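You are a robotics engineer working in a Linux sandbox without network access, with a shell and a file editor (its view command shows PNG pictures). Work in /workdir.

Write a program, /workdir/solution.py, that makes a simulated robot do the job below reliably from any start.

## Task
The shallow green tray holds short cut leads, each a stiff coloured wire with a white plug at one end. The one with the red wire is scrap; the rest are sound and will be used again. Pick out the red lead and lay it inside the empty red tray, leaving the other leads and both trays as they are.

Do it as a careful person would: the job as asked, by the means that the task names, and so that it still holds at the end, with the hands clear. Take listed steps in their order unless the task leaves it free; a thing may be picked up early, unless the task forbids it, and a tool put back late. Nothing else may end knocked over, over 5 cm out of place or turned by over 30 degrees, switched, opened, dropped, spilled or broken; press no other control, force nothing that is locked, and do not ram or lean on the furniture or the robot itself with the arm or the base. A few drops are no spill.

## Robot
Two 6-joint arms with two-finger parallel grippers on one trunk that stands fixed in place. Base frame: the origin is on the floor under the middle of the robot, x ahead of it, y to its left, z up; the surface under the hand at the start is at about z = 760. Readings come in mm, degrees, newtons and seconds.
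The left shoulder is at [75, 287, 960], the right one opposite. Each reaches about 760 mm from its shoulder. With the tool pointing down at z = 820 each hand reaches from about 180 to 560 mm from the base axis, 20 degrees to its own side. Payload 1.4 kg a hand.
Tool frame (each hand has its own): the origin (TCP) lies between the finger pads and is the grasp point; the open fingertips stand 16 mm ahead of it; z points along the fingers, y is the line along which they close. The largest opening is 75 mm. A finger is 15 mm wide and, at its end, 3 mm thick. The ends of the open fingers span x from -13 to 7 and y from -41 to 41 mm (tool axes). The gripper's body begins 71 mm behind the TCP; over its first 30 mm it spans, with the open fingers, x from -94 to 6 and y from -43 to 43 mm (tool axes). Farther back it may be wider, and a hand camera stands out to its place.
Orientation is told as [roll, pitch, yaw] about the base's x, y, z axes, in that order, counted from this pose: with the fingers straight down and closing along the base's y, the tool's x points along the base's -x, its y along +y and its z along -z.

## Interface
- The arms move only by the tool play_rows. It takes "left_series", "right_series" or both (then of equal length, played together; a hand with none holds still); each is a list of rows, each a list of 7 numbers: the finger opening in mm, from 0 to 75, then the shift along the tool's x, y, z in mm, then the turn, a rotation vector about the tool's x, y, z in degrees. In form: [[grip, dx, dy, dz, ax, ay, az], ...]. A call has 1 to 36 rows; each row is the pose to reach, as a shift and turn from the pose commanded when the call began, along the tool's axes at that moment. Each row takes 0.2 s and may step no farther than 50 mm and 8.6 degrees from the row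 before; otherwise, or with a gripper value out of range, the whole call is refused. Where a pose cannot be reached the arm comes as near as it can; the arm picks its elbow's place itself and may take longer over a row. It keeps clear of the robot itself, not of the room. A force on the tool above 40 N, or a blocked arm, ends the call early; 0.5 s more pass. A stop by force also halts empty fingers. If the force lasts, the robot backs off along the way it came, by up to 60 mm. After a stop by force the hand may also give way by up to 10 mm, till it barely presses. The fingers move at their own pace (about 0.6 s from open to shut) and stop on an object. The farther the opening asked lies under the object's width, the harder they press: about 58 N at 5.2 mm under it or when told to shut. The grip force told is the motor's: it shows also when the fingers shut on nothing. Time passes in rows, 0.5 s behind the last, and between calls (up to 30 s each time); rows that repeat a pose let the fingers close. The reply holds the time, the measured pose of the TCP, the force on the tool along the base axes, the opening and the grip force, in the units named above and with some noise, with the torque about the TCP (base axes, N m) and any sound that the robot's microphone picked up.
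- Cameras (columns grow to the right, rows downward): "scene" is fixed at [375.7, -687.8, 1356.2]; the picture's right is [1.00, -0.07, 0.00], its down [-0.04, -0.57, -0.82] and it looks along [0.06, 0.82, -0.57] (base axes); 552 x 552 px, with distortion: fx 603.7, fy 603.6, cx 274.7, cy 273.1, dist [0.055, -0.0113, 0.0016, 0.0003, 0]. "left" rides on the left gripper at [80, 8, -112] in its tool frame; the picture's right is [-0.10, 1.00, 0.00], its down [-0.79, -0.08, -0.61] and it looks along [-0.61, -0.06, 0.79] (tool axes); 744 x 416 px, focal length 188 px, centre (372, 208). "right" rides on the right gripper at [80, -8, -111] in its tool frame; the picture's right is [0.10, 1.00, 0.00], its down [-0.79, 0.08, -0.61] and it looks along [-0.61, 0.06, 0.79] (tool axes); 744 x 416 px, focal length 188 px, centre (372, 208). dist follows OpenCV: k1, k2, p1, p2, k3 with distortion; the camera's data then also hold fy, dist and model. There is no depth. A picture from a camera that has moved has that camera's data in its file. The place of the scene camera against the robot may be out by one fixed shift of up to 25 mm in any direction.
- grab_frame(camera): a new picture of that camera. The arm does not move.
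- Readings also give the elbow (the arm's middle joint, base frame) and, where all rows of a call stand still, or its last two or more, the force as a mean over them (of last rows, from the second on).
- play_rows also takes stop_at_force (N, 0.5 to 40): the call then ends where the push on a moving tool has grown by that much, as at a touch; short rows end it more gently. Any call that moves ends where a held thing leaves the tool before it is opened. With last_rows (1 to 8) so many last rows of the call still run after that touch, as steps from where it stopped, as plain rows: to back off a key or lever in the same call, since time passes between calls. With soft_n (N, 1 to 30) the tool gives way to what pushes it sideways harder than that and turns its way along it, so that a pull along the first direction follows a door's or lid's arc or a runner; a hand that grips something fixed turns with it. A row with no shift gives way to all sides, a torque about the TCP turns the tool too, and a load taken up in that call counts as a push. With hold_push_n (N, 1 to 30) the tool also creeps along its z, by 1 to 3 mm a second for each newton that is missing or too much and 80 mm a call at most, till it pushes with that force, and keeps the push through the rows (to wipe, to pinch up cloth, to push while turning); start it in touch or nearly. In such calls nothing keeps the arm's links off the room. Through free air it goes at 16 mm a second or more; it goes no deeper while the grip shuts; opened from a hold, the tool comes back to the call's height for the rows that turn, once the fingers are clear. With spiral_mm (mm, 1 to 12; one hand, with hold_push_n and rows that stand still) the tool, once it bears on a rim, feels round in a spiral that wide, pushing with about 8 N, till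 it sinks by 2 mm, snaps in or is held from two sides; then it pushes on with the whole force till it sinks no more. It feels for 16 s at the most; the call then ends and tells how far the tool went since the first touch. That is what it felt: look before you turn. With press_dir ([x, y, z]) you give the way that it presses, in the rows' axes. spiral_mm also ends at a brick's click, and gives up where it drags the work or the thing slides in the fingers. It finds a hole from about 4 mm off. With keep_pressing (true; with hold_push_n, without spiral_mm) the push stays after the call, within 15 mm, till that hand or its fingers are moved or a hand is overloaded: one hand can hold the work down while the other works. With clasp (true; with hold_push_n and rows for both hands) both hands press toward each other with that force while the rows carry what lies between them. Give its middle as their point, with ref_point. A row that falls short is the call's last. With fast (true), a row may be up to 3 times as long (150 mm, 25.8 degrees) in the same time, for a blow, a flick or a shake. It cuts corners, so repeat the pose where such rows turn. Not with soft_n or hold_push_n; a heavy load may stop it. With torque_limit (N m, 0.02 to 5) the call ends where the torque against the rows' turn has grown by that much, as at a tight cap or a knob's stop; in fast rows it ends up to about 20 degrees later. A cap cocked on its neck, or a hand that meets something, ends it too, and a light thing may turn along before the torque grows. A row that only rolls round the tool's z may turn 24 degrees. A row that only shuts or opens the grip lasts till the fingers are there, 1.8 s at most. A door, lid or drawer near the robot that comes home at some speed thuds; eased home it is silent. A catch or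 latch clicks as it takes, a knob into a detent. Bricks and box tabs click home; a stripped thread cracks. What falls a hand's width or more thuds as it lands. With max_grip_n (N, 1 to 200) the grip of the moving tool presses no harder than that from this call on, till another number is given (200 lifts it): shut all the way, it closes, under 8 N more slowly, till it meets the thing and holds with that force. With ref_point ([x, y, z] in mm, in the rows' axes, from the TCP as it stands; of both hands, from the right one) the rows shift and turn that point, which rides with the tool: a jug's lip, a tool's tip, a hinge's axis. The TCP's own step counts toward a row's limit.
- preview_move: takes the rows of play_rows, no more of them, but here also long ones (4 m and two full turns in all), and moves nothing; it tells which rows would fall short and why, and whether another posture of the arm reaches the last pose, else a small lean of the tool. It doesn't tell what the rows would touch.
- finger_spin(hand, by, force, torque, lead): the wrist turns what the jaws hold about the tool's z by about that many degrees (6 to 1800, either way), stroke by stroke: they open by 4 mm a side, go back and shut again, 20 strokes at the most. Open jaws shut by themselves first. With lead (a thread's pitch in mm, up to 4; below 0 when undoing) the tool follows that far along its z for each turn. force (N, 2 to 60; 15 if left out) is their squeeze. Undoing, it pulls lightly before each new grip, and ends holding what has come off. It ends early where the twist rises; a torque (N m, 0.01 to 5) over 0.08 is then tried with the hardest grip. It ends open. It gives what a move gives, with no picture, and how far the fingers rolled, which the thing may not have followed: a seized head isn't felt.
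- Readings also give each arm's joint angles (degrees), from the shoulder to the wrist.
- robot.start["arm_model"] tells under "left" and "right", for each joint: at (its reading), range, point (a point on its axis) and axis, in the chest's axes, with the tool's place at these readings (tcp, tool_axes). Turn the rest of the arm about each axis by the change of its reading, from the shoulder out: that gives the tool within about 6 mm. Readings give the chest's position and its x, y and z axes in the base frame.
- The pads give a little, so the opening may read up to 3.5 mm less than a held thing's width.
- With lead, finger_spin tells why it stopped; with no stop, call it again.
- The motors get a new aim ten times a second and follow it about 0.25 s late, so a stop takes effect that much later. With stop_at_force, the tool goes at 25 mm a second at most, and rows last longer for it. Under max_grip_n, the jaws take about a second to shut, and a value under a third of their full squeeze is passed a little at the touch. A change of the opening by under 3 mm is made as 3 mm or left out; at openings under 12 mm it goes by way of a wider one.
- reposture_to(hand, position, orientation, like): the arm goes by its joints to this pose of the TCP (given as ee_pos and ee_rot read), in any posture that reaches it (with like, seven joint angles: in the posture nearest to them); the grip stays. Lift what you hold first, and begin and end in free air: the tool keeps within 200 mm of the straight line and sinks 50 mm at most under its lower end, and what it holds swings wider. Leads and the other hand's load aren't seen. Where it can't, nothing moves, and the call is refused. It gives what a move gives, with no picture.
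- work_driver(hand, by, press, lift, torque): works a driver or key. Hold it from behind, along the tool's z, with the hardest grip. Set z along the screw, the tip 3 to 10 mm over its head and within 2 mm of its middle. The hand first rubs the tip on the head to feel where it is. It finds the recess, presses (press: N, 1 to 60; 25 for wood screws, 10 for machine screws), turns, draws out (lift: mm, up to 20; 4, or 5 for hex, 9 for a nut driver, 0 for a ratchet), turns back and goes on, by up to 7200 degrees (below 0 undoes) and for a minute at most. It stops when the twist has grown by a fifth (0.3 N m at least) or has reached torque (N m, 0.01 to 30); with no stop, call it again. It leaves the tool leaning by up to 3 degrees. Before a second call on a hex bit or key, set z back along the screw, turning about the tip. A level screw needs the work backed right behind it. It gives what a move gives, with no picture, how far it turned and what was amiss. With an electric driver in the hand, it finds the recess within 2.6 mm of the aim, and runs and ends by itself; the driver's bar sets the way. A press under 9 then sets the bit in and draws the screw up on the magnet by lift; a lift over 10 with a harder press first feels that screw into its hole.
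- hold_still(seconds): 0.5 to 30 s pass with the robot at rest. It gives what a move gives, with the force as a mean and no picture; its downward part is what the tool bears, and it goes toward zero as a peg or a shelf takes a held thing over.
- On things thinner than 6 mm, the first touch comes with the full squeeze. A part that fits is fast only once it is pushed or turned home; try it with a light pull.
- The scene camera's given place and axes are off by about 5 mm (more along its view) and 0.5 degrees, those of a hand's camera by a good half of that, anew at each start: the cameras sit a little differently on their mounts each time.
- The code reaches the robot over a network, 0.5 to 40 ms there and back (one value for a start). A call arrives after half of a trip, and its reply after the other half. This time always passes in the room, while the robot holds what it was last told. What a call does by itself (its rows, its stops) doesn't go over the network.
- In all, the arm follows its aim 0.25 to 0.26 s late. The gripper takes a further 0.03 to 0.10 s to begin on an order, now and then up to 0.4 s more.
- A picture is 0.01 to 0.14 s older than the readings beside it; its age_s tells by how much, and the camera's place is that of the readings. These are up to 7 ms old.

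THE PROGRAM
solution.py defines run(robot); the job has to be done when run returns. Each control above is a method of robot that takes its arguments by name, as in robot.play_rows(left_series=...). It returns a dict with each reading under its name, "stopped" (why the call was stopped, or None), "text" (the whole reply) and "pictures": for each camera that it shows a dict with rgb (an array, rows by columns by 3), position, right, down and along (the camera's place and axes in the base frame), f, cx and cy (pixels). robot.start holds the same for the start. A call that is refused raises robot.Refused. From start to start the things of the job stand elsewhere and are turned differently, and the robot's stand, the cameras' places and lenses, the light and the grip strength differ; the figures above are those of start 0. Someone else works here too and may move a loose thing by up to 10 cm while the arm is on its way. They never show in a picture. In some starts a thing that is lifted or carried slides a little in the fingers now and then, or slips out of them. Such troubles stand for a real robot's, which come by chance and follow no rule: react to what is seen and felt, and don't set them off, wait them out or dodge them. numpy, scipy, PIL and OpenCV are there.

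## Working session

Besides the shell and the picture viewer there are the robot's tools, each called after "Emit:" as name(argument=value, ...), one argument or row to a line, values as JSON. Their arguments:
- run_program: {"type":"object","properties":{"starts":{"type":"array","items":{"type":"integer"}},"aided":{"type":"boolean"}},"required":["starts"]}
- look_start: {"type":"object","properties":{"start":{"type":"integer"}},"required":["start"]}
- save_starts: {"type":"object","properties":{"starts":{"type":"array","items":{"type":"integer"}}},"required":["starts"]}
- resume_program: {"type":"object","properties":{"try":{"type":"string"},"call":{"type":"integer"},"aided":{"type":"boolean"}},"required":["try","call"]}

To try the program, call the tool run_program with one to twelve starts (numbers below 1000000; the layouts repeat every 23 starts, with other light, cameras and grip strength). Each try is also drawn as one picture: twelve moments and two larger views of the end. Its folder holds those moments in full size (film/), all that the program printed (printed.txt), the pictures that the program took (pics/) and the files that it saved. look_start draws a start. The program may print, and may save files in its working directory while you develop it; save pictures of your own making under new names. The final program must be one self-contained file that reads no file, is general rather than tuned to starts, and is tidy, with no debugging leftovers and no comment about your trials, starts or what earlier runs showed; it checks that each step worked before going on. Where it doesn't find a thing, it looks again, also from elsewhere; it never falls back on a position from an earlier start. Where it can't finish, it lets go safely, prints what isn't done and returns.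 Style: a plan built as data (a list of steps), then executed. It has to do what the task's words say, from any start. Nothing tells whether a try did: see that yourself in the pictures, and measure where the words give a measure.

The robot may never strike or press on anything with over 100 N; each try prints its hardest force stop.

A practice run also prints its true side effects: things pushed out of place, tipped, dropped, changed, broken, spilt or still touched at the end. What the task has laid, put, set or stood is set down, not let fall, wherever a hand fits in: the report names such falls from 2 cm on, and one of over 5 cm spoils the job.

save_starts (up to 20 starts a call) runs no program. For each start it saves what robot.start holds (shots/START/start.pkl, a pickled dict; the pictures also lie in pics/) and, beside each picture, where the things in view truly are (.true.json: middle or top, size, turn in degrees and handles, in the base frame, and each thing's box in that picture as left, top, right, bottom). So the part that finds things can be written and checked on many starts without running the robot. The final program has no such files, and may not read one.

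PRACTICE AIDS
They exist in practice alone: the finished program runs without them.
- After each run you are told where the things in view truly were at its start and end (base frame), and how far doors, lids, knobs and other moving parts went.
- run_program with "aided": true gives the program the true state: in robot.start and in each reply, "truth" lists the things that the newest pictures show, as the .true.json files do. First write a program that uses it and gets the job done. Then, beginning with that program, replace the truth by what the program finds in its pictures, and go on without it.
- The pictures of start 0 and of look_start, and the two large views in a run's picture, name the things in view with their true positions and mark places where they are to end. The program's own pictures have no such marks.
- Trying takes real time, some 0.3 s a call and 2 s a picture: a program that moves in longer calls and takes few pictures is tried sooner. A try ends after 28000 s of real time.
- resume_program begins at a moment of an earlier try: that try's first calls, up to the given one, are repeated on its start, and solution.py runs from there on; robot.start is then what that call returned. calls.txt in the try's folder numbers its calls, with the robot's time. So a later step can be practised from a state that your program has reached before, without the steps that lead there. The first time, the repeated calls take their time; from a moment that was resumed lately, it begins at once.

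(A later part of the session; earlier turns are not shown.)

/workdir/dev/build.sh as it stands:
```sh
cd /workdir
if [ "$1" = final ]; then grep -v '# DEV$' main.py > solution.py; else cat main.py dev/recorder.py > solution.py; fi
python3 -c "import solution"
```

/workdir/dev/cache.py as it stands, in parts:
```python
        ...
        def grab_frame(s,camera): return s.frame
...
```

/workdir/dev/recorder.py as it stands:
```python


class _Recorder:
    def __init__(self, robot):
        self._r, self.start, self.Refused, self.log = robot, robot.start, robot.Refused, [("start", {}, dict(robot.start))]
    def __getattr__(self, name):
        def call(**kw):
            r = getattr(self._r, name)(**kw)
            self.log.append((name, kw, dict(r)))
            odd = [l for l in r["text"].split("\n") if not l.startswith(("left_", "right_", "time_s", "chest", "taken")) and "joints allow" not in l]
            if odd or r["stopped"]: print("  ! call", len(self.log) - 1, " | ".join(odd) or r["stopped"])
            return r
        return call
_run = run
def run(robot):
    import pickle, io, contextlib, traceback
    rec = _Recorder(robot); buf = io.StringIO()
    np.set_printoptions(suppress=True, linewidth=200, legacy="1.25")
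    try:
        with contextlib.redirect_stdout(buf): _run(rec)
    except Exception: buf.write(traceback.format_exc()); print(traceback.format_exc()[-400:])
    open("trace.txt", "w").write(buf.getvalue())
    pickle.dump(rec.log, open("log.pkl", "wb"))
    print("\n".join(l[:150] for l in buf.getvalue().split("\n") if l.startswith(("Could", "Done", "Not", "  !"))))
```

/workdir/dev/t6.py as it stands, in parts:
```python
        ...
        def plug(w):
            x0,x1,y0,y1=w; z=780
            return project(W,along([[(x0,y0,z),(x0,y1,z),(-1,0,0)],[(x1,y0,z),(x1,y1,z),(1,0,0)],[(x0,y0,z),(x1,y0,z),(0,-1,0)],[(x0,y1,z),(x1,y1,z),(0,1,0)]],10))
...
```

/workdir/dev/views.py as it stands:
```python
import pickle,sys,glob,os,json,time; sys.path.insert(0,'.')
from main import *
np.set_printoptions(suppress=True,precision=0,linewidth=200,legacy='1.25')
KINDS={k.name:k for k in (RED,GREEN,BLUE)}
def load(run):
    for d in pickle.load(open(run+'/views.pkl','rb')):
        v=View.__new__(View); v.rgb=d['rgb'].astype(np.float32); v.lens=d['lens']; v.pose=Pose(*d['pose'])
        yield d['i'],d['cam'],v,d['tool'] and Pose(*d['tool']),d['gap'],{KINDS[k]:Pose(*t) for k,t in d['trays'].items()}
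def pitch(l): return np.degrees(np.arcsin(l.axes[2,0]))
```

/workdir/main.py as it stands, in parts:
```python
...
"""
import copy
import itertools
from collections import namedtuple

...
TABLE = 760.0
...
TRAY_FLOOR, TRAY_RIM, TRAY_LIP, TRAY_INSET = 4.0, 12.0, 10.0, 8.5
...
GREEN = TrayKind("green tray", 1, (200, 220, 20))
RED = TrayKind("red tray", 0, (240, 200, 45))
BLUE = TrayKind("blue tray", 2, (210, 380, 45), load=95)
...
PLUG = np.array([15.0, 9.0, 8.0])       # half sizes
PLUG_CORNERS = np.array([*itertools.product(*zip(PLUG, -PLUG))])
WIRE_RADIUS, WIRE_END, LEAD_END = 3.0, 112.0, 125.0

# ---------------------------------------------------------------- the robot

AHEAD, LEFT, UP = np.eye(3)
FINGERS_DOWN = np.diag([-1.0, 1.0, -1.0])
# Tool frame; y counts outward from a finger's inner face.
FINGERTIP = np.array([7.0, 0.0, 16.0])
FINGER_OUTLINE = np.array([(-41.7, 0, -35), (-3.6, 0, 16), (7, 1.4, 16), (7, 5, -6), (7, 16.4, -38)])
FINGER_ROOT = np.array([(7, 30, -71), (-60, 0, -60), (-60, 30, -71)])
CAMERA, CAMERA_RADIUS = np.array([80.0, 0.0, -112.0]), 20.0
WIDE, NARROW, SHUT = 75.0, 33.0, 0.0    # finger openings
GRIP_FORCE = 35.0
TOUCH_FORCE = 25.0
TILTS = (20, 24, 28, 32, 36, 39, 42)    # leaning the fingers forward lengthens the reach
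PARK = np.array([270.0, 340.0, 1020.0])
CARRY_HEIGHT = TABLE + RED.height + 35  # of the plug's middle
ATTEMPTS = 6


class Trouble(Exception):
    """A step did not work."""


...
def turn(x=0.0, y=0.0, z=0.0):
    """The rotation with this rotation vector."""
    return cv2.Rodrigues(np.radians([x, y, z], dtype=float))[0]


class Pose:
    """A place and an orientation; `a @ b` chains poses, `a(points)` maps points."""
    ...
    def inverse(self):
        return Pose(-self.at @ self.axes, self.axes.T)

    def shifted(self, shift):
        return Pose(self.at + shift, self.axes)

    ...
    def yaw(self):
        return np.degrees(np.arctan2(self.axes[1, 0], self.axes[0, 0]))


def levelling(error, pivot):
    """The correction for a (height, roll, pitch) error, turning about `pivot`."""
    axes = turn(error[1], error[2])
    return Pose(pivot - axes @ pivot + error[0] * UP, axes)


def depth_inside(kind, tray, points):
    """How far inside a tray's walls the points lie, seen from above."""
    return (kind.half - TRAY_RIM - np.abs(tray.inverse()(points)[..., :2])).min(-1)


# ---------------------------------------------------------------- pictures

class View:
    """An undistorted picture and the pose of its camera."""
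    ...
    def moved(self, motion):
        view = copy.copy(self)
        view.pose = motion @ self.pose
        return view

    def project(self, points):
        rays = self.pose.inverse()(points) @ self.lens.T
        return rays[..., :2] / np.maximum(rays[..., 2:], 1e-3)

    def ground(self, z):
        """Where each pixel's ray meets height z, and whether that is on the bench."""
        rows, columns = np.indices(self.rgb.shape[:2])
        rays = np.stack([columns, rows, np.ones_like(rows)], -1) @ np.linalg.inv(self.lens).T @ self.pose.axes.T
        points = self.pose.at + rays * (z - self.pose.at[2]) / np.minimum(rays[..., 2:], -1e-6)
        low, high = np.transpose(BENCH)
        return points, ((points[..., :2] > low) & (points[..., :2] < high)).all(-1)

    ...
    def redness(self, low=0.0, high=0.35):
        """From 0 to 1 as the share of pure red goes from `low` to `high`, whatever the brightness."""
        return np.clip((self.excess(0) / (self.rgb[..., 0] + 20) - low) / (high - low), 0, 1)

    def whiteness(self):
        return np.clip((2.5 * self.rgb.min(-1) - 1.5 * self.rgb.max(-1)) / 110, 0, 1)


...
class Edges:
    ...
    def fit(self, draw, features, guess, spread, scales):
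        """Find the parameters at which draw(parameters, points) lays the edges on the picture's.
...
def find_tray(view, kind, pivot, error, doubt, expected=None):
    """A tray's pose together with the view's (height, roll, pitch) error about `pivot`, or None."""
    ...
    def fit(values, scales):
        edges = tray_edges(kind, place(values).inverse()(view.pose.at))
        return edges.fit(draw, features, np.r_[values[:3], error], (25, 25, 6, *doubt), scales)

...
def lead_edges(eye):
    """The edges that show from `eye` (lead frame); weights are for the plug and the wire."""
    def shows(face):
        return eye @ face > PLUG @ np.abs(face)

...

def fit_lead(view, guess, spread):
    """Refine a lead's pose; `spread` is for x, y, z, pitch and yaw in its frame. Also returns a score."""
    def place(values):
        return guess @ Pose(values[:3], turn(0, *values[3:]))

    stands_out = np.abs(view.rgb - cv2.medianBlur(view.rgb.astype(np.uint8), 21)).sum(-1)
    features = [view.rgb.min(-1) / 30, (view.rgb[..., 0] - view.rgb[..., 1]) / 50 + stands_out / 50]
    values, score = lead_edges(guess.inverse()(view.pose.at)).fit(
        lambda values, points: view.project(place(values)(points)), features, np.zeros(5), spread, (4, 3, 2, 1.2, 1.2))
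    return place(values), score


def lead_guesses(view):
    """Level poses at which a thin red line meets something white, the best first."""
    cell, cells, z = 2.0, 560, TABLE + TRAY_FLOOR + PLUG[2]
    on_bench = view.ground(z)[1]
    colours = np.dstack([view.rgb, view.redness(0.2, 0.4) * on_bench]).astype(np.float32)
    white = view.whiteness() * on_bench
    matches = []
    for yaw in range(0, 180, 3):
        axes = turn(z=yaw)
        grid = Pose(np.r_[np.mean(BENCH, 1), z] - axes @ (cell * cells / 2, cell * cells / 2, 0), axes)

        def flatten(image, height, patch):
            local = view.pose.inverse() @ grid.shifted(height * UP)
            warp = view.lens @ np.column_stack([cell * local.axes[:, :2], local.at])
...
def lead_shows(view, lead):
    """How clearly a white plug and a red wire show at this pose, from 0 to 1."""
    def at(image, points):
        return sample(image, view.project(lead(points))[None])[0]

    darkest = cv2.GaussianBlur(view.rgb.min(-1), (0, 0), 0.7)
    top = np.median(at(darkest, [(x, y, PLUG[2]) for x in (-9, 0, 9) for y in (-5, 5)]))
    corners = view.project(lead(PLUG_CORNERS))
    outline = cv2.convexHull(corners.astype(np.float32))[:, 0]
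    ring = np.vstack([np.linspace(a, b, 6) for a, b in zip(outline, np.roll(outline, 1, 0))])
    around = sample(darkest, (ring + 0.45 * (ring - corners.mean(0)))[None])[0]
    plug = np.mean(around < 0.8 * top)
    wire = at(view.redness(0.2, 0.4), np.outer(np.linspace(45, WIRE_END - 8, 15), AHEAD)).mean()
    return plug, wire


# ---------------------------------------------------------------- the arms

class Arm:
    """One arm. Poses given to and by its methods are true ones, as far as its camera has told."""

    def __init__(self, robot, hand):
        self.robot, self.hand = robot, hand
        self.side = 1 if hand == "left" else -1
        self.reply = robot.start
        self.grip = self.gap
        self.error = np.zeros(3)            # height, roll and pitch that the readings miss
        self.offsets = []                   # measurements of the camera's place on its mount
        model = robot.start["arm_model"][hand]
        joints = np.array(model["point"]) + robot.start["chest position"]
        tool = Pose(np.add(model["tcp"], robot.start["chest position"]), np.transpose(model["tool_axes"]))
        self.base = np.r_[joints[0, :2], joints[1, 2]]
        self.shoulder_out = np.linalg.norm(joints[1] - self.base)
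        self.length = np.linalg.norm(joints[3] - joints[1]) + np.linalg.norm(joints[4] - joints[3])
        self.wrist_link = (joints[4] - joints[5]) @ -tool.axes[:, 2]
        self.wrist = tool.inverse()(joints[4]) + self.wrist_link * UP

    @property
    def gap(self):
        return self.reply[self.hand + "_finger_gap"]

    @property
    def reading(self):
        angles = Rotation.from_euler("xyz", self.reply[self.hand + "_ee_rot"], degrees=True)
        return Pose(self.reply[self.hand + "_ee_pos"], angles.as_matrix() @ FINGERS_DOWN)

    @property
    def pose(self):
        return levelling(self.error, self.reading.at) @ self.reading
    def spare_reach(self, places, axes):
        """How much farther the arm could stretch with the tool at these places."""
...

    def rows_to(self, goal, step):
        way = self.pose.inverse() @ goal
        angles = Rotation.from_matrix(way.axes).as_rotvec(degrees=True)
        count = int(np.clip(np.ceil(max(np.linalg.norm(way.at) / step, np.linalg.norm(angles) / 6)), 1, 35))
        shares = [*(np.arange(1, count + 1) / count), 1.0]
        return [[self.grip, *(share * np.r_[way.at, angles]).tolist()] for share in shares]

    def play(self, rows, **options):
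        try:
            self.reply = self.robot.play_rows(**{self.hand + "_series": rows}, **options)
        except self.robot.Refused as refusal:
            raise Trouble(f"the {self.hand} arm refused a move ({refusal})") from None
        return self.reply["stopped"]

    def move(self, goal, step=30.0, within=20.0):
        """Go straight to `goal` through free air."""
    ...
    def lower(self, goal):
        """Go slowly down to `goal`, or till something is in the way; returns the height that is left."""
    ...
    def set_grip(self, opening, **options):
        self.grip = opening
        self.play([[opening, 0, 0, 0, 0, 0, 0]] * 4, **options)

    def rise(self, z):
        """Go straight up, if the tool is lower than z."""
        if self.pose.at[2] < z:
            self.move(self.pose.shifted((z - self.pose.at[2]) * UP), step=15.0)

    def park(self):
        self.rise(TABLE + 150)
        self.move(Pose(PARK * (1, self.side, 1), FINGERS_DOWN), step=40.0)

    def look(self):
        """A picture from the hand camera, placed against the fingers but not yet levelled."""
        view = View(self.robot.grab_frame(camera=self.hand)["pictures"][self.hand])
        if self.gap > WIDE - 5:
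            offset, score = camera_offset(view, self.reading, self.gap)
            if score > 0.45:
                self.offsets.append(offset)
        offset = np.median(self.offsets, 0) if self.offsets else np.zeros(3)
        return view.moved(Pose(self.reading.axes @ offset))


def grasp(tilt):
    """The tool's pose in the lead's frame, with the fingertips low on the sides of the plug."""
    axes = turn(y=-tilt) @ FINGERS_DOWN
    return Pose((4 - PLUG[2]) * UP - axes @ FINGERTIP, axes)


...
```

View /workdir/dev/sheet.png

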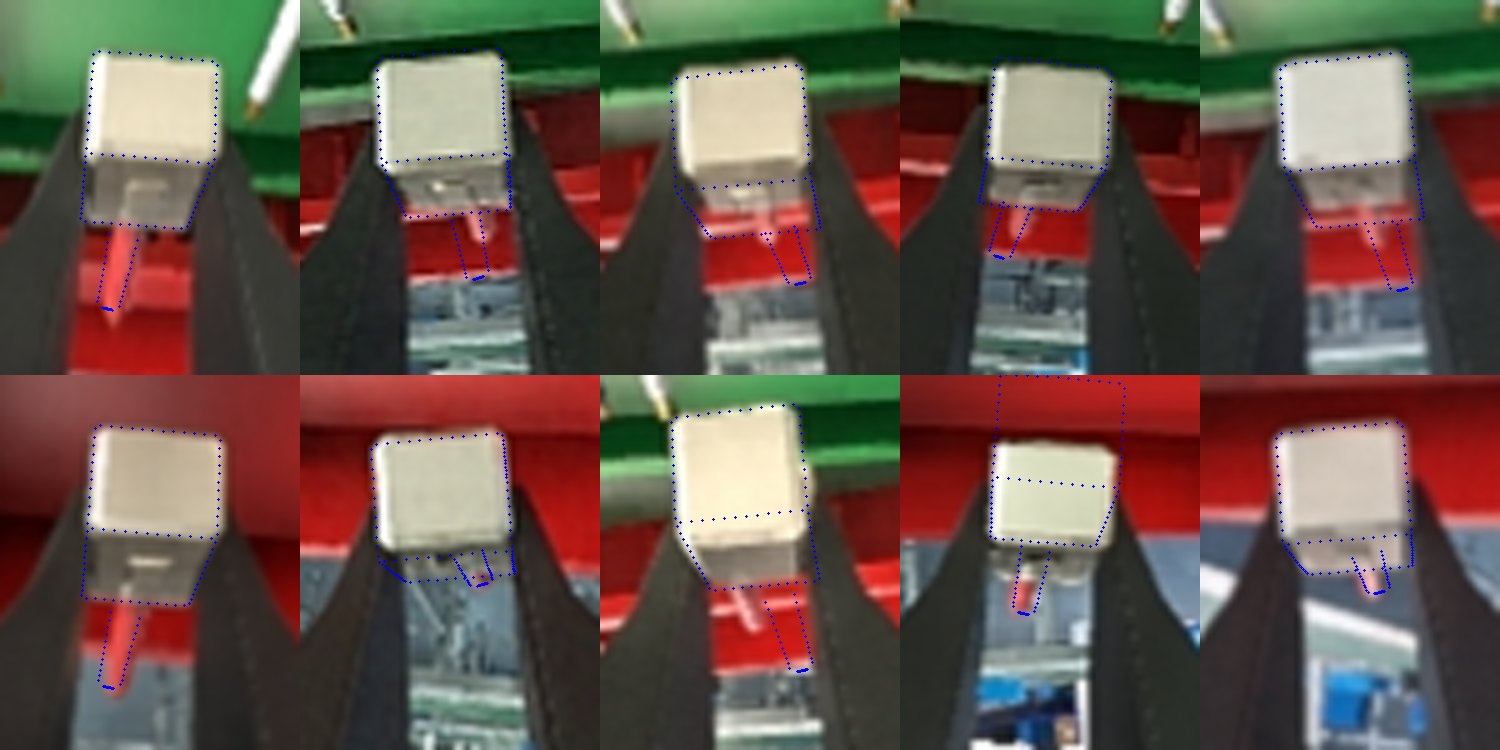

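```bash
cd /workdir && cat > dev/t15.py <<'E'
import pickle,sys,cv2,numpy as np
rows=[]
for run in sys.argv[1:]:
    L=pickle.load(open(f'runs/{run}/log.pkl','rb')); ims=[]; last=L[0][2]
    for i,(n,kw,r) in enumerate(L):
        if n=='play_rows': last=r
        if n=='grab_frame' and kw['camera']!='scene' and 5<last[kw['camera']+'_finger_gap']<22 and len(ims)<6:
            im=cv2.resize(r['pictures'][kw['camera']]['rgb'][165:245,342:402],None,fx=4,fy=4,interpolation=cv2.INTER_CUBIC)
            cv2.putText(im,str(i),(3,18),0,.6,(255,255,0),2); ims.append(im)
    rows.append(np.hstack(ims+[np.zeros((320,240,3),np.uint8)]*(6-len(ims))))
cv2.imwrite('dev/sheet.png',np.vstack(rows)[...,::-1])
E
python3 dev/t15.py 005_start0 006_start8 006_start6
```

```text
(no output)
```

View /workdir/dev/sheet.png

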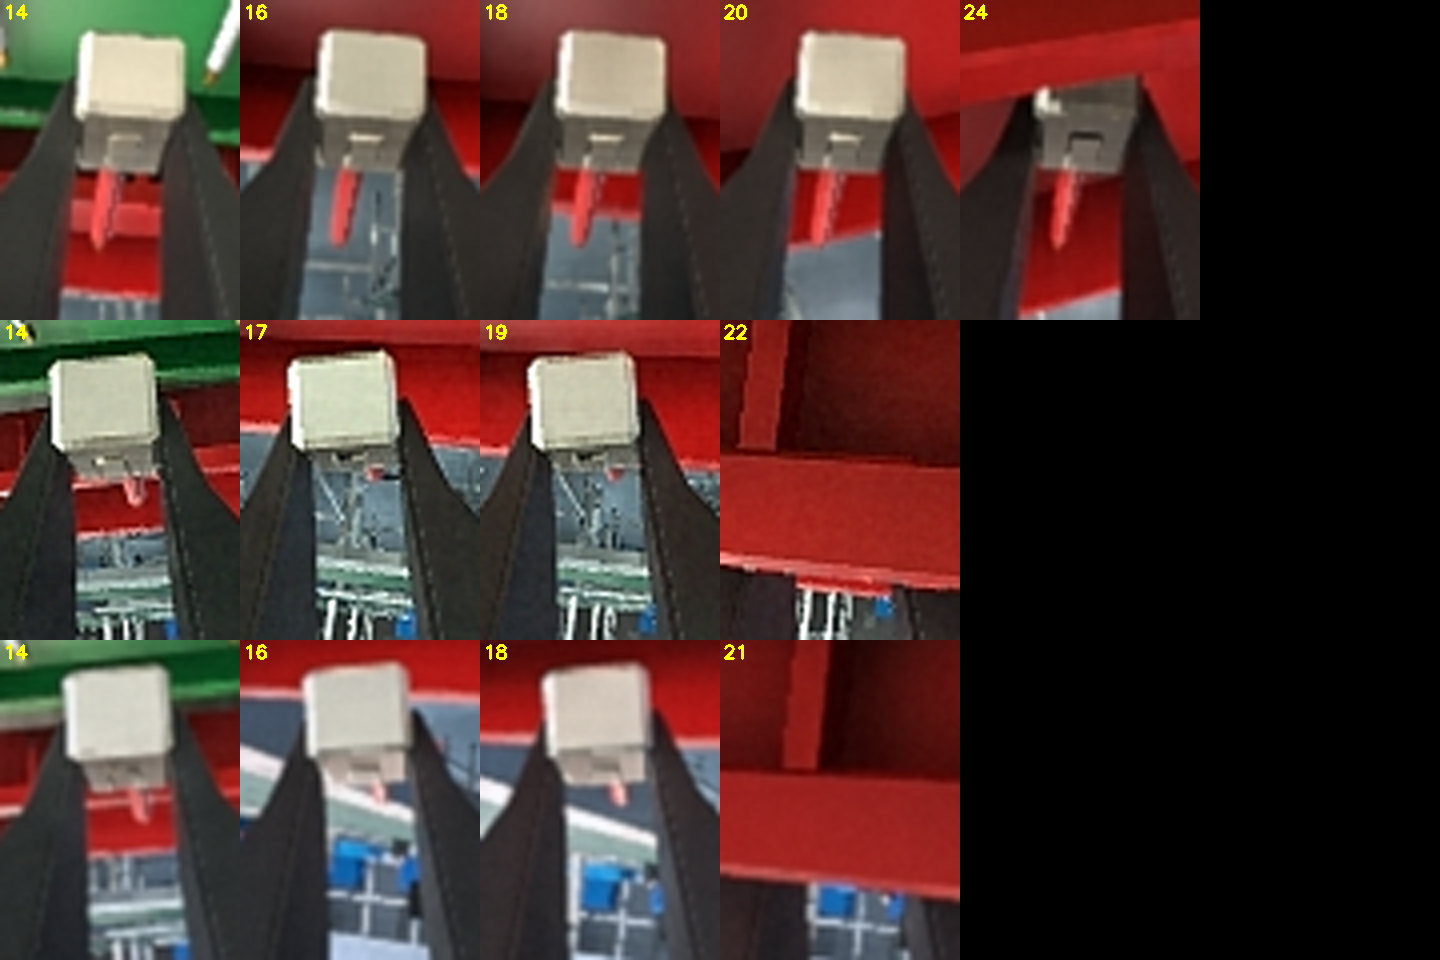

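```bash
cd /workdir && cp main.py dev/main_v1.py && python3 - <<'E'
s=open('main.py').read()

# ---- constants
a=s.index("# Tool frame; y counts outward"); b=s.index("class Trouble(Exception)")
s=s[:a]+'''# Tool frame; y counts outward from a finger's inner face.
FINGERTIP = np.array([7.0, 0.0, 16.0])
FINGER_OUTLINE = np.array([(-41.7, 0, -35), (-3.6, 0, 16), (7, 1.4, 16), (7, 5, -6), (7, 16.4, -38)])
FINGER_ROOT = np.array([(7, 30, -71), (-60, 30, -71)])
CAMERA, CAMERA_RADIUS = np.array([80.0, 0.0, -112.0]), 20.0
WIDE, NARROW, SHUT = 75.0, 33.0, 0.0    # finger openings
GRIP_FORCE, GUARD_FORCE = 35.0, 25.0
TILTS = (0, 5, 10, 15, 20, 24, 28, 32, 36, 39, 42)      # leaning the fingers forward lengthens the reach
LOOK_TILT, LOOK_HEIGHT = 18.0, TABLE + 160
PARK = np.array([270.0, 340.0, 1020.0])
CARRY_HEIGHT = TABLE + RED.height + 35                  # of the plug's middle
HOVER = np.array([-12.0, 0.0, 55.0])                    # from where the plug comes down to its place
ATTEMPTS = 8


'''+s[b:]

a=s.index("# ---------------------------------------------------------------- pictures")
s=s[:a]+'''def skyline(trays, points, margin):
    """The height of the tallest wall or load within `margin` of each point, seen from above."""
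    top = np.full(points.shape[:-1], TABLE)
    for kind, tray in trays.items():
        depth = depth_inside(kind, tray, points)
        near = (depth > -TRAY_RIM - margin) & ((depth < margin) | (kind.load > 0))
        top = np.maximum(top, TABLE + near * max(kind.height, kind.load))
    return top


def lies_in(kind, tray, lead):
    points = lead(LEAD_CORNERS)
    return depth_inside(kind, tray, points).min() > -4 and points[:, 2].max() < TABLE + kind.height


'''+s[a:]
s=s.replace('''PLUG_CORNERS = np.array([*itertools.product(*zip(PLUG, -PLUG))])
WIRE_RADIUS, WIRE_END, LEAD_END = 3.0, 112.0, 125.0
''','''WIRE_RADIUS, WIRE_END, LEAD_END = 3.0, 112.0, 125.0
PLUG_CORNERS = np.array([*itertools.product(*zip(PLUG, -PLUG))])
LEAD_CORNERS = np.vstack([PLUG_CORNERS, (LEAD_END, 0, -WIRE_RADIUS)])
''')
s=s.replace('''        return np.degrees(np.arctan2(self.axes[1, 0], self.axes[0, 0]))
''','''        return np.degrees(np.arctan2(self.axes[1, 0], self.axes[0, 0]))

    def level(self):
        return Pose(self.at, turn(z=self.yaw))
''')

# ---- lead finding
a=s.index("def fit_lead("); b=s.index("def lead_guesses(")
s=s[:a]+'''def fit_lead(view, guess, free=False):
    """Refine a lead's pose, and score it. Its height and pitch change only if `free`."""
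    def place(values):
        return guess @ Pose(values[:3], turn(0, *values[3:]))

    spread = (8, 5, 6, 6, 4) if free else (8, 6, 0.01, 0.01, 5)
    values, score = lead_edges(guess.inverse()(view.pose.at)).fit(
        lambda values, points: view.project(place(values)(points)),
        view.lead_features, np.zeros(5), spread, (4, 3, 2, 1.2, 1.2))
    return place(values), score


'''+s[b:]
s=s.replace('''    def whiteness(self):
        return np.clip((2.5 * self.rgb.min(-1) - 1.5 * self.rgb.max(-1)) / 110, 0, 1)
''','''    @functools.cached_property
    def lead_features(self):
        """Images that are high on a plug and on a red wire, even a wire on red ground."""
        stands_out = np.abs(self.rgb - cv2.medianBlur(self.rgb.astype(np.uint8), 21)).sum(-1)
        return [self.rgb.min(-1) / 30, (self.rgb[..., 0] - self.rgb[..., 1] + stands_out) / 50]
''')
s=s.replace("import copy\n","import copy\nimport functools\n")
s=s.replace("white = view.whiteness() * on_bench","white = np.clip((2.5 * view.rgb.min(-1) - 1.5 * view.rgb.max(-1)) / 110, 0, 1) * on_bench")
s=s.replace('"""Level poses at which a thin red line meets something white, the best first."""','"""Level poses at which a thin red line meets something white, with how well they match."""')
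s=s.replace('''    plug = np.mean(around < 0.8 * top)
    wire = at(view.redness(0.2, 0.4), np.outer(np.linspace(45, WIRE_END - 8, 15), AHEAD)).mean()
    return plug, wire
''','''    wire = at(view.redness(0.2, 0.4), np.outer(np.linspace(45, WIRE_END - 8, 15), AHEAD))
    return np.mean(around < 0.8 * top) * wire.mean()


def propped_poses(view, lead):
    """Raised and pitched poses that look much like the level `lead` from this view."""
    sight = lead.at - view.pose.at
    normal = np.cross(sight, lead.axes[:, 0])
    for rise, angle in itertools.product((0, 11, 22, 41), (-20, -8, 0, 10, 20, 32)):
        ahead = turn(*angle * normal / np.linalg.norm(normal)) @ lead.axes[:, 0]
        yaw, pitch = np.degrees([np.arctan2(ahead[1], ahead[0]), np.arcsin(ahead[2])])
        pose = Pose(lead.at + sight * rise / sight[2], turn(z=yaw) @ turn(y=-pitch))
        if pose(LEAD_CORNERS)[:, 2].min() > TABLE - 6:
            yield pose


def find_lead(view, expected=None):
    """The red lead's pose, as if it lay level, or None."""
    guesses = lead_guesses(view) + ([(expected, 0.8)] if expected else [])
    found = []
    for guess, match in guesses:
        lead, score = fit_lead(view, guess)
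        as_before = expected is not None and np.linalg.norm(lead.at - expected.at) < 50
        found.append((match * score * lead_shows(view, lead) * (1.4 if as_before else 1), lead))
    quality, lead = max(found, key=lambda entry: entry[0], default=(0, None))
    print("  lead quality", round(quality, 2))  # DEV
    return lead if quality > 0.2 else None


def true_lie(view, lead):
    """The lead's pose with its height and pitch, if a near view shows it propped on something."""
    level, level_score = fit_lead(view, lead)
    propped, score = max((fit_lead(view, pose, free=True) for pose in propped_poses(view, lead)), key=lambda fit: fit[1])
    print("  lie", round(level_score, 2), round(score, 2), round(propped.at[2] - 772), round(np.degrees(np.arcsin(propped.axes[2, 0]))))  # DEV
    return propped if score > level_score + 0.09 and propped(LEAD_CORNERS)[:, 2].max() > TABLE + 27 else level
''')

# ---- arm
s=s.replace("self.grip = self.gap\n","self.grip = min(self.gap, WIDE)\n")
s=s.replace("TOUCH_FORCE","GUARD_FORCE")
a=s.index("    def rows_to(self"); b=s.index("    def play(self")
s=s[:a]+'''    def row(self, goal, share=1.0):
        way = self.pose.inverse() @ goal
        return [self.grip, *(share * np.r_[way.at, Rotation.from_matrix(way.axes).as_rotvec(degrees=True)]).tolist()]

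    def rows_to(self, goal, step):
        way = self.row(goal)
        count = int(np.clip(np.ceil(max(np.linalg.norm(way[1:4]) / step, np.linalg.norm(way[4:]) / 6)), 1, 35))
        return [self.row(goal, min(index / count, 1)) for index in range(1, count + 2)]

    def can_reach(self, *poses):
        preview = self.robot.preview_move(**{self.hand + "_series": [self.row(pose) for pose in poses]})
        return "would fall short" not in preview["text"]

'''+s[b:]
a=s.index("    def rise(self"); b=s.index("    def look(self")
s=s[:a]+'''    def rise(self, z):
        """Go up to z, if the tool is lower, and a little back where the arm is stretched."""
        goal = self.pose.shifted((z - self.pose.at[2]) * UP)
        if self.pose.at[2] < z:
            self.move(self.pulled_in(goal, 2), step=15.0)

    def pulled_in(self, goal, spare):
        """`goal`, drawn back along x till the arm has this much reach to spare."""
        places = goal.at - np.outer(np.arange(0, 400, 4), AHEAD)
        return Pose(places[np.argmax(self.spare_reach(places, goal.axes) > spare)], goal.axes)

    def stand_over(self, point):
        """Go to where the camera overlooks this point, high above everything."""
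        self.rise(CARRY_HEIGHT + 30)
        self.grip = WIDE
        self.move(self.pulled_in(Pose((*point[:2], LOOK_HEIGHT), turn(y=-LOOK_TILT) @ FINGERS_DOWN), 15))

    def park(self):
        self.rise(LOOK_HEIGHT - 20)
        halfway = Pose(PARK * (1, self.side, 1), self.pose.axes).shifted(60 * AHEAD)
        if self.pose.at[0] > halfway.at[0] + 100:
            self.move(halfway, step=40.0, within=60.0)
        self.move(Pose(PARK * (1, self.side, 1), FINGERS_DOWN), step=40.0)

'''+s[b:]

a=s.index("def grasp(tilt):")
s=s[:a]+'''# ---------------------------------------------------------------- grasping and placing

def grasp(lead, tilt):
    """The tool's pose with the fingertips low on the sides of the plug."""
    axes = turn(y=-tilt) @ FINGERS_DOWN
    return lead.level() @ Pose(6 * AHEAD + (4 - PLUG[2]) * UP - axes @ FINGERTIP, axes)


def finger_points():
    """Points along the edges of both fingers at the narrow opening (tool frame)."""
    back = np.vstack([np.linspace(FINGER_OUTLINE[2], FINGER_OUTLINE[4], 12), np.linspace(FINGER_OUTLINE[4], FINGER_ROOT[0], 6)])
    finger = np.vstack([back, np.linspace(FINGER_OUTLINE[1], FINGER_ROOT[1], 12)]) + NARROW / 2 * LEFT
    return np.vstack([finger, finger * (1, -1, 1)])


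def camera_is_clear(trays, cameras):
    lowest = np.maximum(skyline(trays, cameras, CAMERA_RADIUS + 15), TABLE + GREEN.height)
    return cameras[..., 2] - CAMERA_RADIUS > lowest + 5


def hover(lead):
    return lead.shifted(lead.level().axes @ HOVER)


Placing = namedtuple("Placing", "merit lead")


def best_placing(arm, trays, hold):
    """Where in the red tray to lay the lead, held with the tool at `hold` in its frame, or None.

    Weighs room from the walls against the arm's spare reach, and prefers the lead level."""
    tray, room = trays[RED], RED.half - TRAY_RIM
    spots = np.array([*itertools.product(np.arange(-room[0], room[0], 4), np.arange(-room[1], room[1], 4), [0])])
    footprint = np.vstack([LEAD_CORNERS, PLUG_CORNERS + HOVER * AHEAD])
    fingers = hold(finger_points())
    best = Placing(-np.inf, None)
    for pitch, roll, yaw in itertools.product((0, 5, 10, 16, 24), (0, -10, 10, -20, 20, -30, 30), range(-48, 49, 8)):
        cost = 0.7 * pitch + 0.01 * roll ** 2 + 0.15 * abs(roll) + 0.03 * abs(yaw)
        if -cost < best.merit:
            continue
        axes = turn(z=yaw) @ turn(y=-pitch) @ turn(x=roll)
        height = TRAY_FLOOR - (LEAD_CORNERS @ axes[2]).min()
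        low = fingers[fingers @ axes[2] + height < RED.height + 6]
        outline = (np.vstack([footprint @ turn(z=yaw).T, low @ axes.T]) @ tray.axes)[:, :2]
        clear = np.minimum(room - spots[:, :2] - outline.max(0), room + spots[:, :2] + outline.min(0)).min(1)
        plugs, clear = tray(spots[clear > 4] + height * UP), clear[clear > 4]
        tool = Pose((0, 0, 0), axes) @ hold
        spare = np.minimum(*(arm.spare_reach(plugs + tool.at + way, tool.axes) for way in (0, turn(z=yaw) @ HOVER)))
        merit = -40 * np.exp(-clear / 12) - 30 * np.exp(-spare / 12) - cost
        merit[(spare < 1) | ~camera_is_clear(trays, plugs + tool(CAMERA))] = -np.inf
        if len(merit) and merit.max() > best.merit:
            best = Placing(merit.max(), Pose(plugs[merit.argmax()], axes))
    return best if best.lead else None


def best_tilt(arm, trays, lead):
    """The tilt of a grasp that the arm can take here and that best suits the red tray, or None."""
    options = []
    for tilt in TILTS:
        tool = grasp(lead, tilt)
        if arm.spare_reach(tool.at + 30 * UP, tool.axes) > 3 and camera_is_clear(trays, tool(CAMERA)):
            placing = best_placing(arm, trays, lead.inverse() @ tool)
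            fingers = tool(finger_points())
            cramped = (fingers[:, 2] < skyline(trays, fingers, 3)).any()
            merit = placing.merit - 0.012 * (tilt - 20) ** 2 if placing else tilt - 200
            options.append((merit - 80 * cramped, tilt))
    print("  tilts", [(tilt, round(merit)) for merit, tilt in options])  # DEV
    for _, tilt in sorted(options, reverse=True):
        tool = grasp(lead, tilt)
        if arm.can_reach(tool.shifted(30 * UP), tool, tool.shifted(-10 * AHEAD - 5 * UP)):
            return tilt
    return None


# ---------------------------------------------------------------- the job

class Job:
    """What is known so far, and the steps of the plan."""

    def __init__(self, robot):
        self.robot = robot
        self.arms = [Arm(robot, hand) for hand in ("left", "right")]
        self.arm = None
        self.too_short = None   # the arm that last failed to reach
        self.trays = {}
        self.lead = None        # where the lead lies, or lay before it was picked up
        self.tilt = None
        self.hold = None        # the tool's pose in the lead's frame while the lead is held
        self.goal = None        # where the held lead is to be laid
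        self.done = False

    # Looking

    def scene_view(self):
        """A scene picture, corrected by the trays that it shows."""
        view = View(self.robot.grab_frame(camera="scene")["pictures"]["scene"])
        error, doubt = np.zeros(3), (12, 0.3, 0.3)
        for kind in (RED, GREEN, BLUE):
            seen = find_tray(view, kind, view.pose.at, error, doubt)
            print("  scene", kind.name, seen and (seen.tray.at[:2].round(), round(seen.tray.yaw), round(seen.score, 2)))  # DEV
            if seen:
                self.trays[kind], error, doubt = seen.tray, seen.error, (0.1, 0.01, 0.01)
        return view.moved(levelling(error, view.pose.at))

    def hand_view(self, *kinds):
        """A hand picture, levelled against the first of these trays that it shows, and that tray's kind."""
        arm = self.arm
        view = arm.look()
        for kind in kinds:
            seen = find_tray(view, kind, arm.reading.at, arm.error, (6, 3, 3), self.trays.get(kind))
            print("  hand", kind.name, seen and (seen.tray.at[:2].round(), round(seen.tray.yaw), seen.error.round(1), round(seen.score, 2)))  # DEV
            if seen:
                # A small shift is the cameras' disagreement, which the other trays share.
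                shift = seen.tray.at - self.trays.get(kind, seen.tray).at
                if np.linalg.norm(shift) < 45:
                    self.trays = {other: tray.shifted(shift) for other, tray in self.trays.items()}
                self.trays[kind], arm.error = seen.tray, seen.error
                break
        else:
            kind = None
        return view.moved(levelling(arm.error, arm.reading.at)), kind

    def lookouts(self):
        """Views of the bench, from one place after another."""
        yield self.scene_view()
        for arm in self.arms:
            arm.park()
        yield self.scene_view()
        for self.arm in self.arms:
            for x, kinds in ((300, (GREEN, RED)), (500, (RED, GREEN))):
                self.arm.stand_over((x, 80 * self.arm.side))
                yield self.hand_view(*kinds)[0]
            self.arm.park()

    def locate_lead(self):
        """Find the lead anew with the hand camera; returns how far it is from where it was thought."""
        in_red = depth_inside(RED, self.trays[RED], self.lead.at) > -60
        view, _ = self.hand_view(*((RED, GREEN) if in_red else (GREEN, RED)))
        lead = find_lead(view, self.lead)
        if lead is None:
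            raise Trouble("the hand camera does not see the red lead")
        before, self.lead = self.lead, true_lie(view, lead)
        print("  lead", self.lead.at.round(1), round(self.lead.yaw, 1))  # DEV
        return np.linalg.norm(self.lead.at - before.at)

    def out_of_reach(self, what):
        self.too_short = self.arm
        return Trouble(f"{what} is out of the {self.arm.hand} arm's reach")

    # The steps

    def survey(self):
        self.lead = None
        for view in self.lookouts():
            self.lead = find_lead(view) or self.lead
            print("  seen lead", self.lead and (self.lead.at.round(), round(self.lead.yaw)))  # DEV
            if self.lead and RED in self.trays:
                return
        raise Trouble("the red lead or the red tray is not to be seen")

    def make_room(self):
        idle, self.arm = sorted(self.arms, key=lambda arm: (arm is not self.too_short, arm.side * self.trays[RED].at[1]))
        idle.park()

    def inspect(self):
        for _ in range(3):
            self.arm.stand_over(self.lead.at)
            if self.locate_lead() < 50:
                self.done = lies_in(RED, self.trays[RED], self.lead)
                return
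        raise Trouble("the red lead is not where it was seen")

    def plan_grasp(self):
        self.tilt = best_tilt(self.arm, self.trays, self.lead)
        print("  choose", self.arm.hand, self.tilt)  # DEV
        if self.tilt is None:
            raise self.out_of_reach("the plug")

    def miss(self):
        """How far the tool is from the grasp: along the lead, across it and upward."""
        return (self.arm.pose.at - grasp(self.lead, self.tilt).at) @ self.lead.level().axes

    def line_up(self):
        self.arm.grip = NARROW
        height = 60
        for _ in range(8):
            self.arm.move(self.arm.pulled_in(grasp(self.lead, self.tilt).shifted(height * UP), 0), step=15.0)
            if self.locate_lead() > 35:
                raise Trouble("the red lead is not where it was seen")
            along, across, _ = self.miss()
            print("  miss", self.miss().round(1))  # DEV
            if height < 60 and abs(along) < 6 and abs(across) < 2.5:
                return
            height = 26 if np.hypot(along, across) < 18 else 60
        raise Trouble("the fingers would not line up with the plug")

    def take(self):
        if self.arm.lower(grasp(self.lead, self.tilt)) > 7:
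            raise Trouble("something is under the fingers")
        self.arm.look()  # DEV
        self.arm.set_grip(SHUT, max_grip_n=GRIP_FORCE)
        print("  gap", self.arm.gap, self.arm.reply[self.arm.hand + "_finger_force"])  # DEV
        self.check_grip()
        tool = self.lead.inverse() @ grasp(self.lead, self.tilt).shifted(self.lead.level().axes @ (self.miss() * (1, 0, 1)))
        self.hold = tool

    def holding(self):
        return self.arm.grip == SHUT and abs(self.arm.gap - 2 * PLUG[1]) < 5

    def check_grip(self):
        if not self.holding():
            raise Trouble("the plug is not between the fingers")

    def carry_to(self, lead, **options):
        self.arm.move(self.arm.pulled_in(lead @ self.hold, 0), **options)
        self.check_grip()

    def lift(self):
        self.carry_to(self.lead.shifted(max(CARRY_HEIGHT - self.lead.at[2], 45) * UP), step=15.0, within=7.0)
        self.arm.look()  # DEV

    def choose_goal(self):
        placing = best_placing(self.arm, self.trays, self.hold)
        print("  placing", placing and (round(placing.merit, 1), placing.lead.at.round(), Rotation.from_matrix(placing.lead.axes).as_euler("ZYX", degrees=True).round()))  # DEV
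        self.goal = placing and placing.lead

    def carry(self):
        self.choose_goal()
        lookout = (self.goal or Pose(self.trays[RED].at - 55 * AHEAD)).level()
        self.carry_to(Pose((*lookout(-30 * AHEAD)[:2], CARRY_HEIGHT), lookout.axes), step=20.0)
        planned_for = None
        for _ in range(4):
            if not self.hand_view(RED)[1]:
                raise Trouble("the hand camera does not see the red tray")
            tray = self.trays[RED]
            if planned_for is None or np.linalg.norm(tray.at - planned_for.at) > 6:
                self.choose_goal()
                if self.goal is None:
                    raise self.out_of_reach("the red tray")
            else:
                self.goal = self.goal.shifted(tray.at - planned_for.at)
                if np.hypot(*(self.arm.pose.at - (hover(self.goal) @ self.hold).at)[:2]) < 8:
                    return
            planned_for = tray
            self.carry_to(hover(self.goal), step=15.0)
        raise Trouble("the lead would not line up over the red tray")

    def set_down(self):
        left = self.arm.lower((self.goal @ self.hold).shifted(-1.5 * UP))
        self.check_grip()
        if left > 15:
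            raise Trouble("the lead does not get down to the tray's floor")

    def let_go(self):
        self.arm.set_grip(NARROW - 3)
        self.lead = Pose((*self.goal.at[:2], TABLE + TRAY_FLOOR + PLUG[2]), self.goal.level().axes)
        self.arm.move(self.arm.pulled_in(hover(self.goal) @ self.hold, 0), step=12.0)

    def confirm(self):
        self.inspect()
        if not self.done:
            raise Trouble("the lead does not lie wholly inside the red tray")

    def back_off(self):
        """Lay a held lead back where it was taken from, and get the hand clear."""
        if self.arm is None:
            return
        if self.holding():
            self.arm.rise(CARRY_HEIGHT + 10)
            self.lift()
            self.goal = self.lead
            self.arm.lower(self.goal @ self.hold)
        if self.arm.grip == SHUT:
            self.arm.set_grip(NARROW)
        self.arm.park()


PLAN = [
    ("find the red lead and the red tray", Job.survey),
    ("choose an arm and move the other aside", Job.make_room),
    ("look at the lead from above", Job.inspect),
    ("plan the grasp", Job.plan_grasp),
    ("line the fingers up with the plug", Job.line_up),
    ("take the plug", Job.take),
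    ("lift the lead out", Job.lift),
    ("carry it over the red tray", Job.carry),
    ("set it down", Job.set_down),
    ("let go", Job.let_go),
    ("see that it lies in the red tray", Job.confirm),
]


def attempt(job, steps):
    """Work through the steps till the job is done or one of them fails."""
    for name, step in steps:
        print("--", name, max(arm.reply["time_s"] for arm in job.arms))  # DEV
        try:
            step(job)
        except Trouble as trouble:
            print(f"Could not {name}: {trouble}.")
            return
        if job.done:
            return


def run(robot):
    job = Job(robot)
    for _ in range(ATTEMPTS):
        attempt(job, PLAN)
        attempt(job, [("get the hand clear", Job.back_off)])
        if job.done:
            print("Done: the red lead lies in the red tray.")
            return
    print("Not done: the red lead is not in the red tray.")
'''
open('main.py','w').write(s)
E
cat > dev/t16.py <<'E'
from views import *
import io,contextlib
d=pickle.load(open('shots/0/start.pkl','rb'))
class F: start=d
for s in range(23):
    T=json.load(open(f'shots/{s}/pics/000_scene.true.json'))['things']
    rd=[t for t in T if t['name']=='red reject tray'][0]; c=np.array(T[0]['centre'])
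    trays={RED:Pose((*rd['top'][:2],760),turn(z=rd['yaw'])),GREEN:Pose((*c[:2],760)),BLUE:Pose((c[0]+50,c[1]+400,760))}
    lead=Pose(c-(55,0,0)); A=Arm(F,'left' if rd['top'][1]>0 else 'right')
    def reach(*poses):
        cam=poses[-1](CAMERA); return cam[0]>187 or cam[2]>878
    A.can_reach=reach; out=[]
    for err,dx in (((0,0,0),0),((8,0,-4),10)):
        A.error=np.array(err,float); tr={k:t.shifted(dx*AHEAD) for k,t in trays.items()}; t0=time.time()
        with contextlib.redirect_stdout(io.StringIO()): tilt=best_tilt(A,tr,lead)
        t0=time.time()-t0
        p=tilt is not None and best_placing(A,tr,lead.inverse()@grasp(lead,tilt))
        out.append(f"tilt {tilt} "+(f"m {p.merit:.0f} {Rotation.from_matrix(p.lead.axes).as_euler('ZYX',degrees=True)}" if p else 'NONE'))
    print(s,*out,'%.1fs'%t0,sep=' | ')
E
python3 dev/t16.py
```

```text
0 | tilt 36 m -14 [32.  0.  0.] | tilt 39 m -18 [0. 0. 0.] | 1.4s
1 | tilt 20 m -23 [ -8. -16.  -0.] | tilt 20 m -29 [ -8. -24.  -0.] | 1.5s
2 | tilt 24 m -12 [ 16. -10.   0.] | tilt 24 m -17 [ 16. -16.   0.] | 1.0s
3 | tilt 32 m -14 [ 48.   0. -10.] | tilt 36 m -16 [8. 0. 0.] | 1.3s
4 | tilt 32 m -11 [-48.   0.  10.] | tilt 36 m -15 [-24.   0.   0.] | 1.2s
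5 | tilt 5 m -16 [-48.   0.  20.] | tilt 5 m -22 [-40.   0.  20.] | 0.8s
6 | tilt 36 m -30 [ -8. -10. -10.] | tilt 32 m -46 [ -8. -16. -10.] | 1.5s
7 | tilt 28 m -6 [-48.   0.   0.] | tilt 32 m -8 [-48.   0.   0.] | 0.8s
8 | tilt 39 m -29 [ -0.  -5. -10.] | tilt 24 m -49 [  8. -24. -10.] | 1.6s
9 | tilt 32 m -13 [-32.   0.   0.] | tilt 36 m -16 [-8.  0.  0.] | 1.3s
10 | tilt 36 m -28 [  0. -10. -10.] | tilt 24 m -43 [  8. -24. -10.] | 1.7s
11 | tilt 42 m -5 [-8.  0.  0.] | tilt 39 m -13 [-8. -5.  0.] | 1.5s
12 | tilt 36 m -13 [-32.   0.   0.] | tilt 36 m -17 [-8.  0.  0.] | 1.4s
13 | tilt 32 m -11 [-40.   0.   0.] | tilt 36 m -13 [-32.   0.   0.] | 1.3s
14 | tilt 39 m -24 [ 8. -5. 10.] | tilt 36 m -33 [  8. -10.  10.] | 1.5s
15 | tilt 39 m -6 [0. 0. 0.] | tilt 42 m -9 [0. 0. 0.] | 1.4s
16 | tilt 10 m -15 [-48.   0.  20.] | tilt 10 m -20 [-48.   0.  30.] | 1.0s
17 | tilt 36 m -15 [-16.   0.   0.] | tilt 39 m -19 [ -8.   0. -10.] | 1.5s
18 | tilt 36 m -13 [32.  0.  0.] | tilt 36 m -17 [8. 0. 0.] | 1.4s
19 | tilt 42 m -5 [0. 0. 0.] | tilt 42 m -10 [ 8.  0. 10.] | 1.4s
20 | tilt 32 m -10 [32.  0.  0.] | tilt 36 m -13 [24.  0.  0.] | 1.3s
21 | tilt 36 m -17 [16.  0.  0.] | tilt 39 m -22 [16.  0. 10.] | 1.6s
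22 | tilt 36 m -16 [8. 0. 0.] | tilt 39 m -19 [16.  0.  0.] | 1.5s
```

```bash
cd /workdir && python3 - <<'E'
s=open('main.py').read()
s=s.replace("cost = 0.7 * pitch + 0.01 * roll ** 2 + 0.15 * abs(roll) + 0.03 * abs(yaw)","cost = 0.4 * pitch + 0.04 * pitch ** 2 + 0.1 * abs(roll) + 0.008 * roll ** 2 + 0.03 * abs(yaw)")
s=s.replace("itertools.product((0, 5, 10, 16, 24),","itertools.product((0, 4, 8, 12, 16, 22),")
open('main.py','w').write(s)
E
python3 dev/t16.py | grep -E "^(1|2|6|8|10|14) "; sh dev/build.sh
```

```text
1 | tilt 20 m -20 [ 48.   0. -30.] | tilt 20 m -31 [ 48.  -4. -30.] | 1.6s
2 | tilt 24 m -11 [-16.   0.  20.] | tilt 24 m -17 [-16.  -4.  20.] | 1.1s
6 | tilt 36 m -30 [ -8.  -8. -10.] | tilt 32 m -51 [ -8. -16. -10.] | 1.8s
8 | tilt 39 m -30 [  0.  -4. -10.] | tilt 32 m -54 [  0. -16. -10.] | 1.9s
10 | tilt 39 m -26 [  8.  -4. -10.] | tilt 32 m -47 [  8. -16. -10.] | 1.9s
14 | tilt 39 m -22 [ 8. -4. 10.] | tilt 39 m -35 [ 8. -8. 10.] | 1.6s
```

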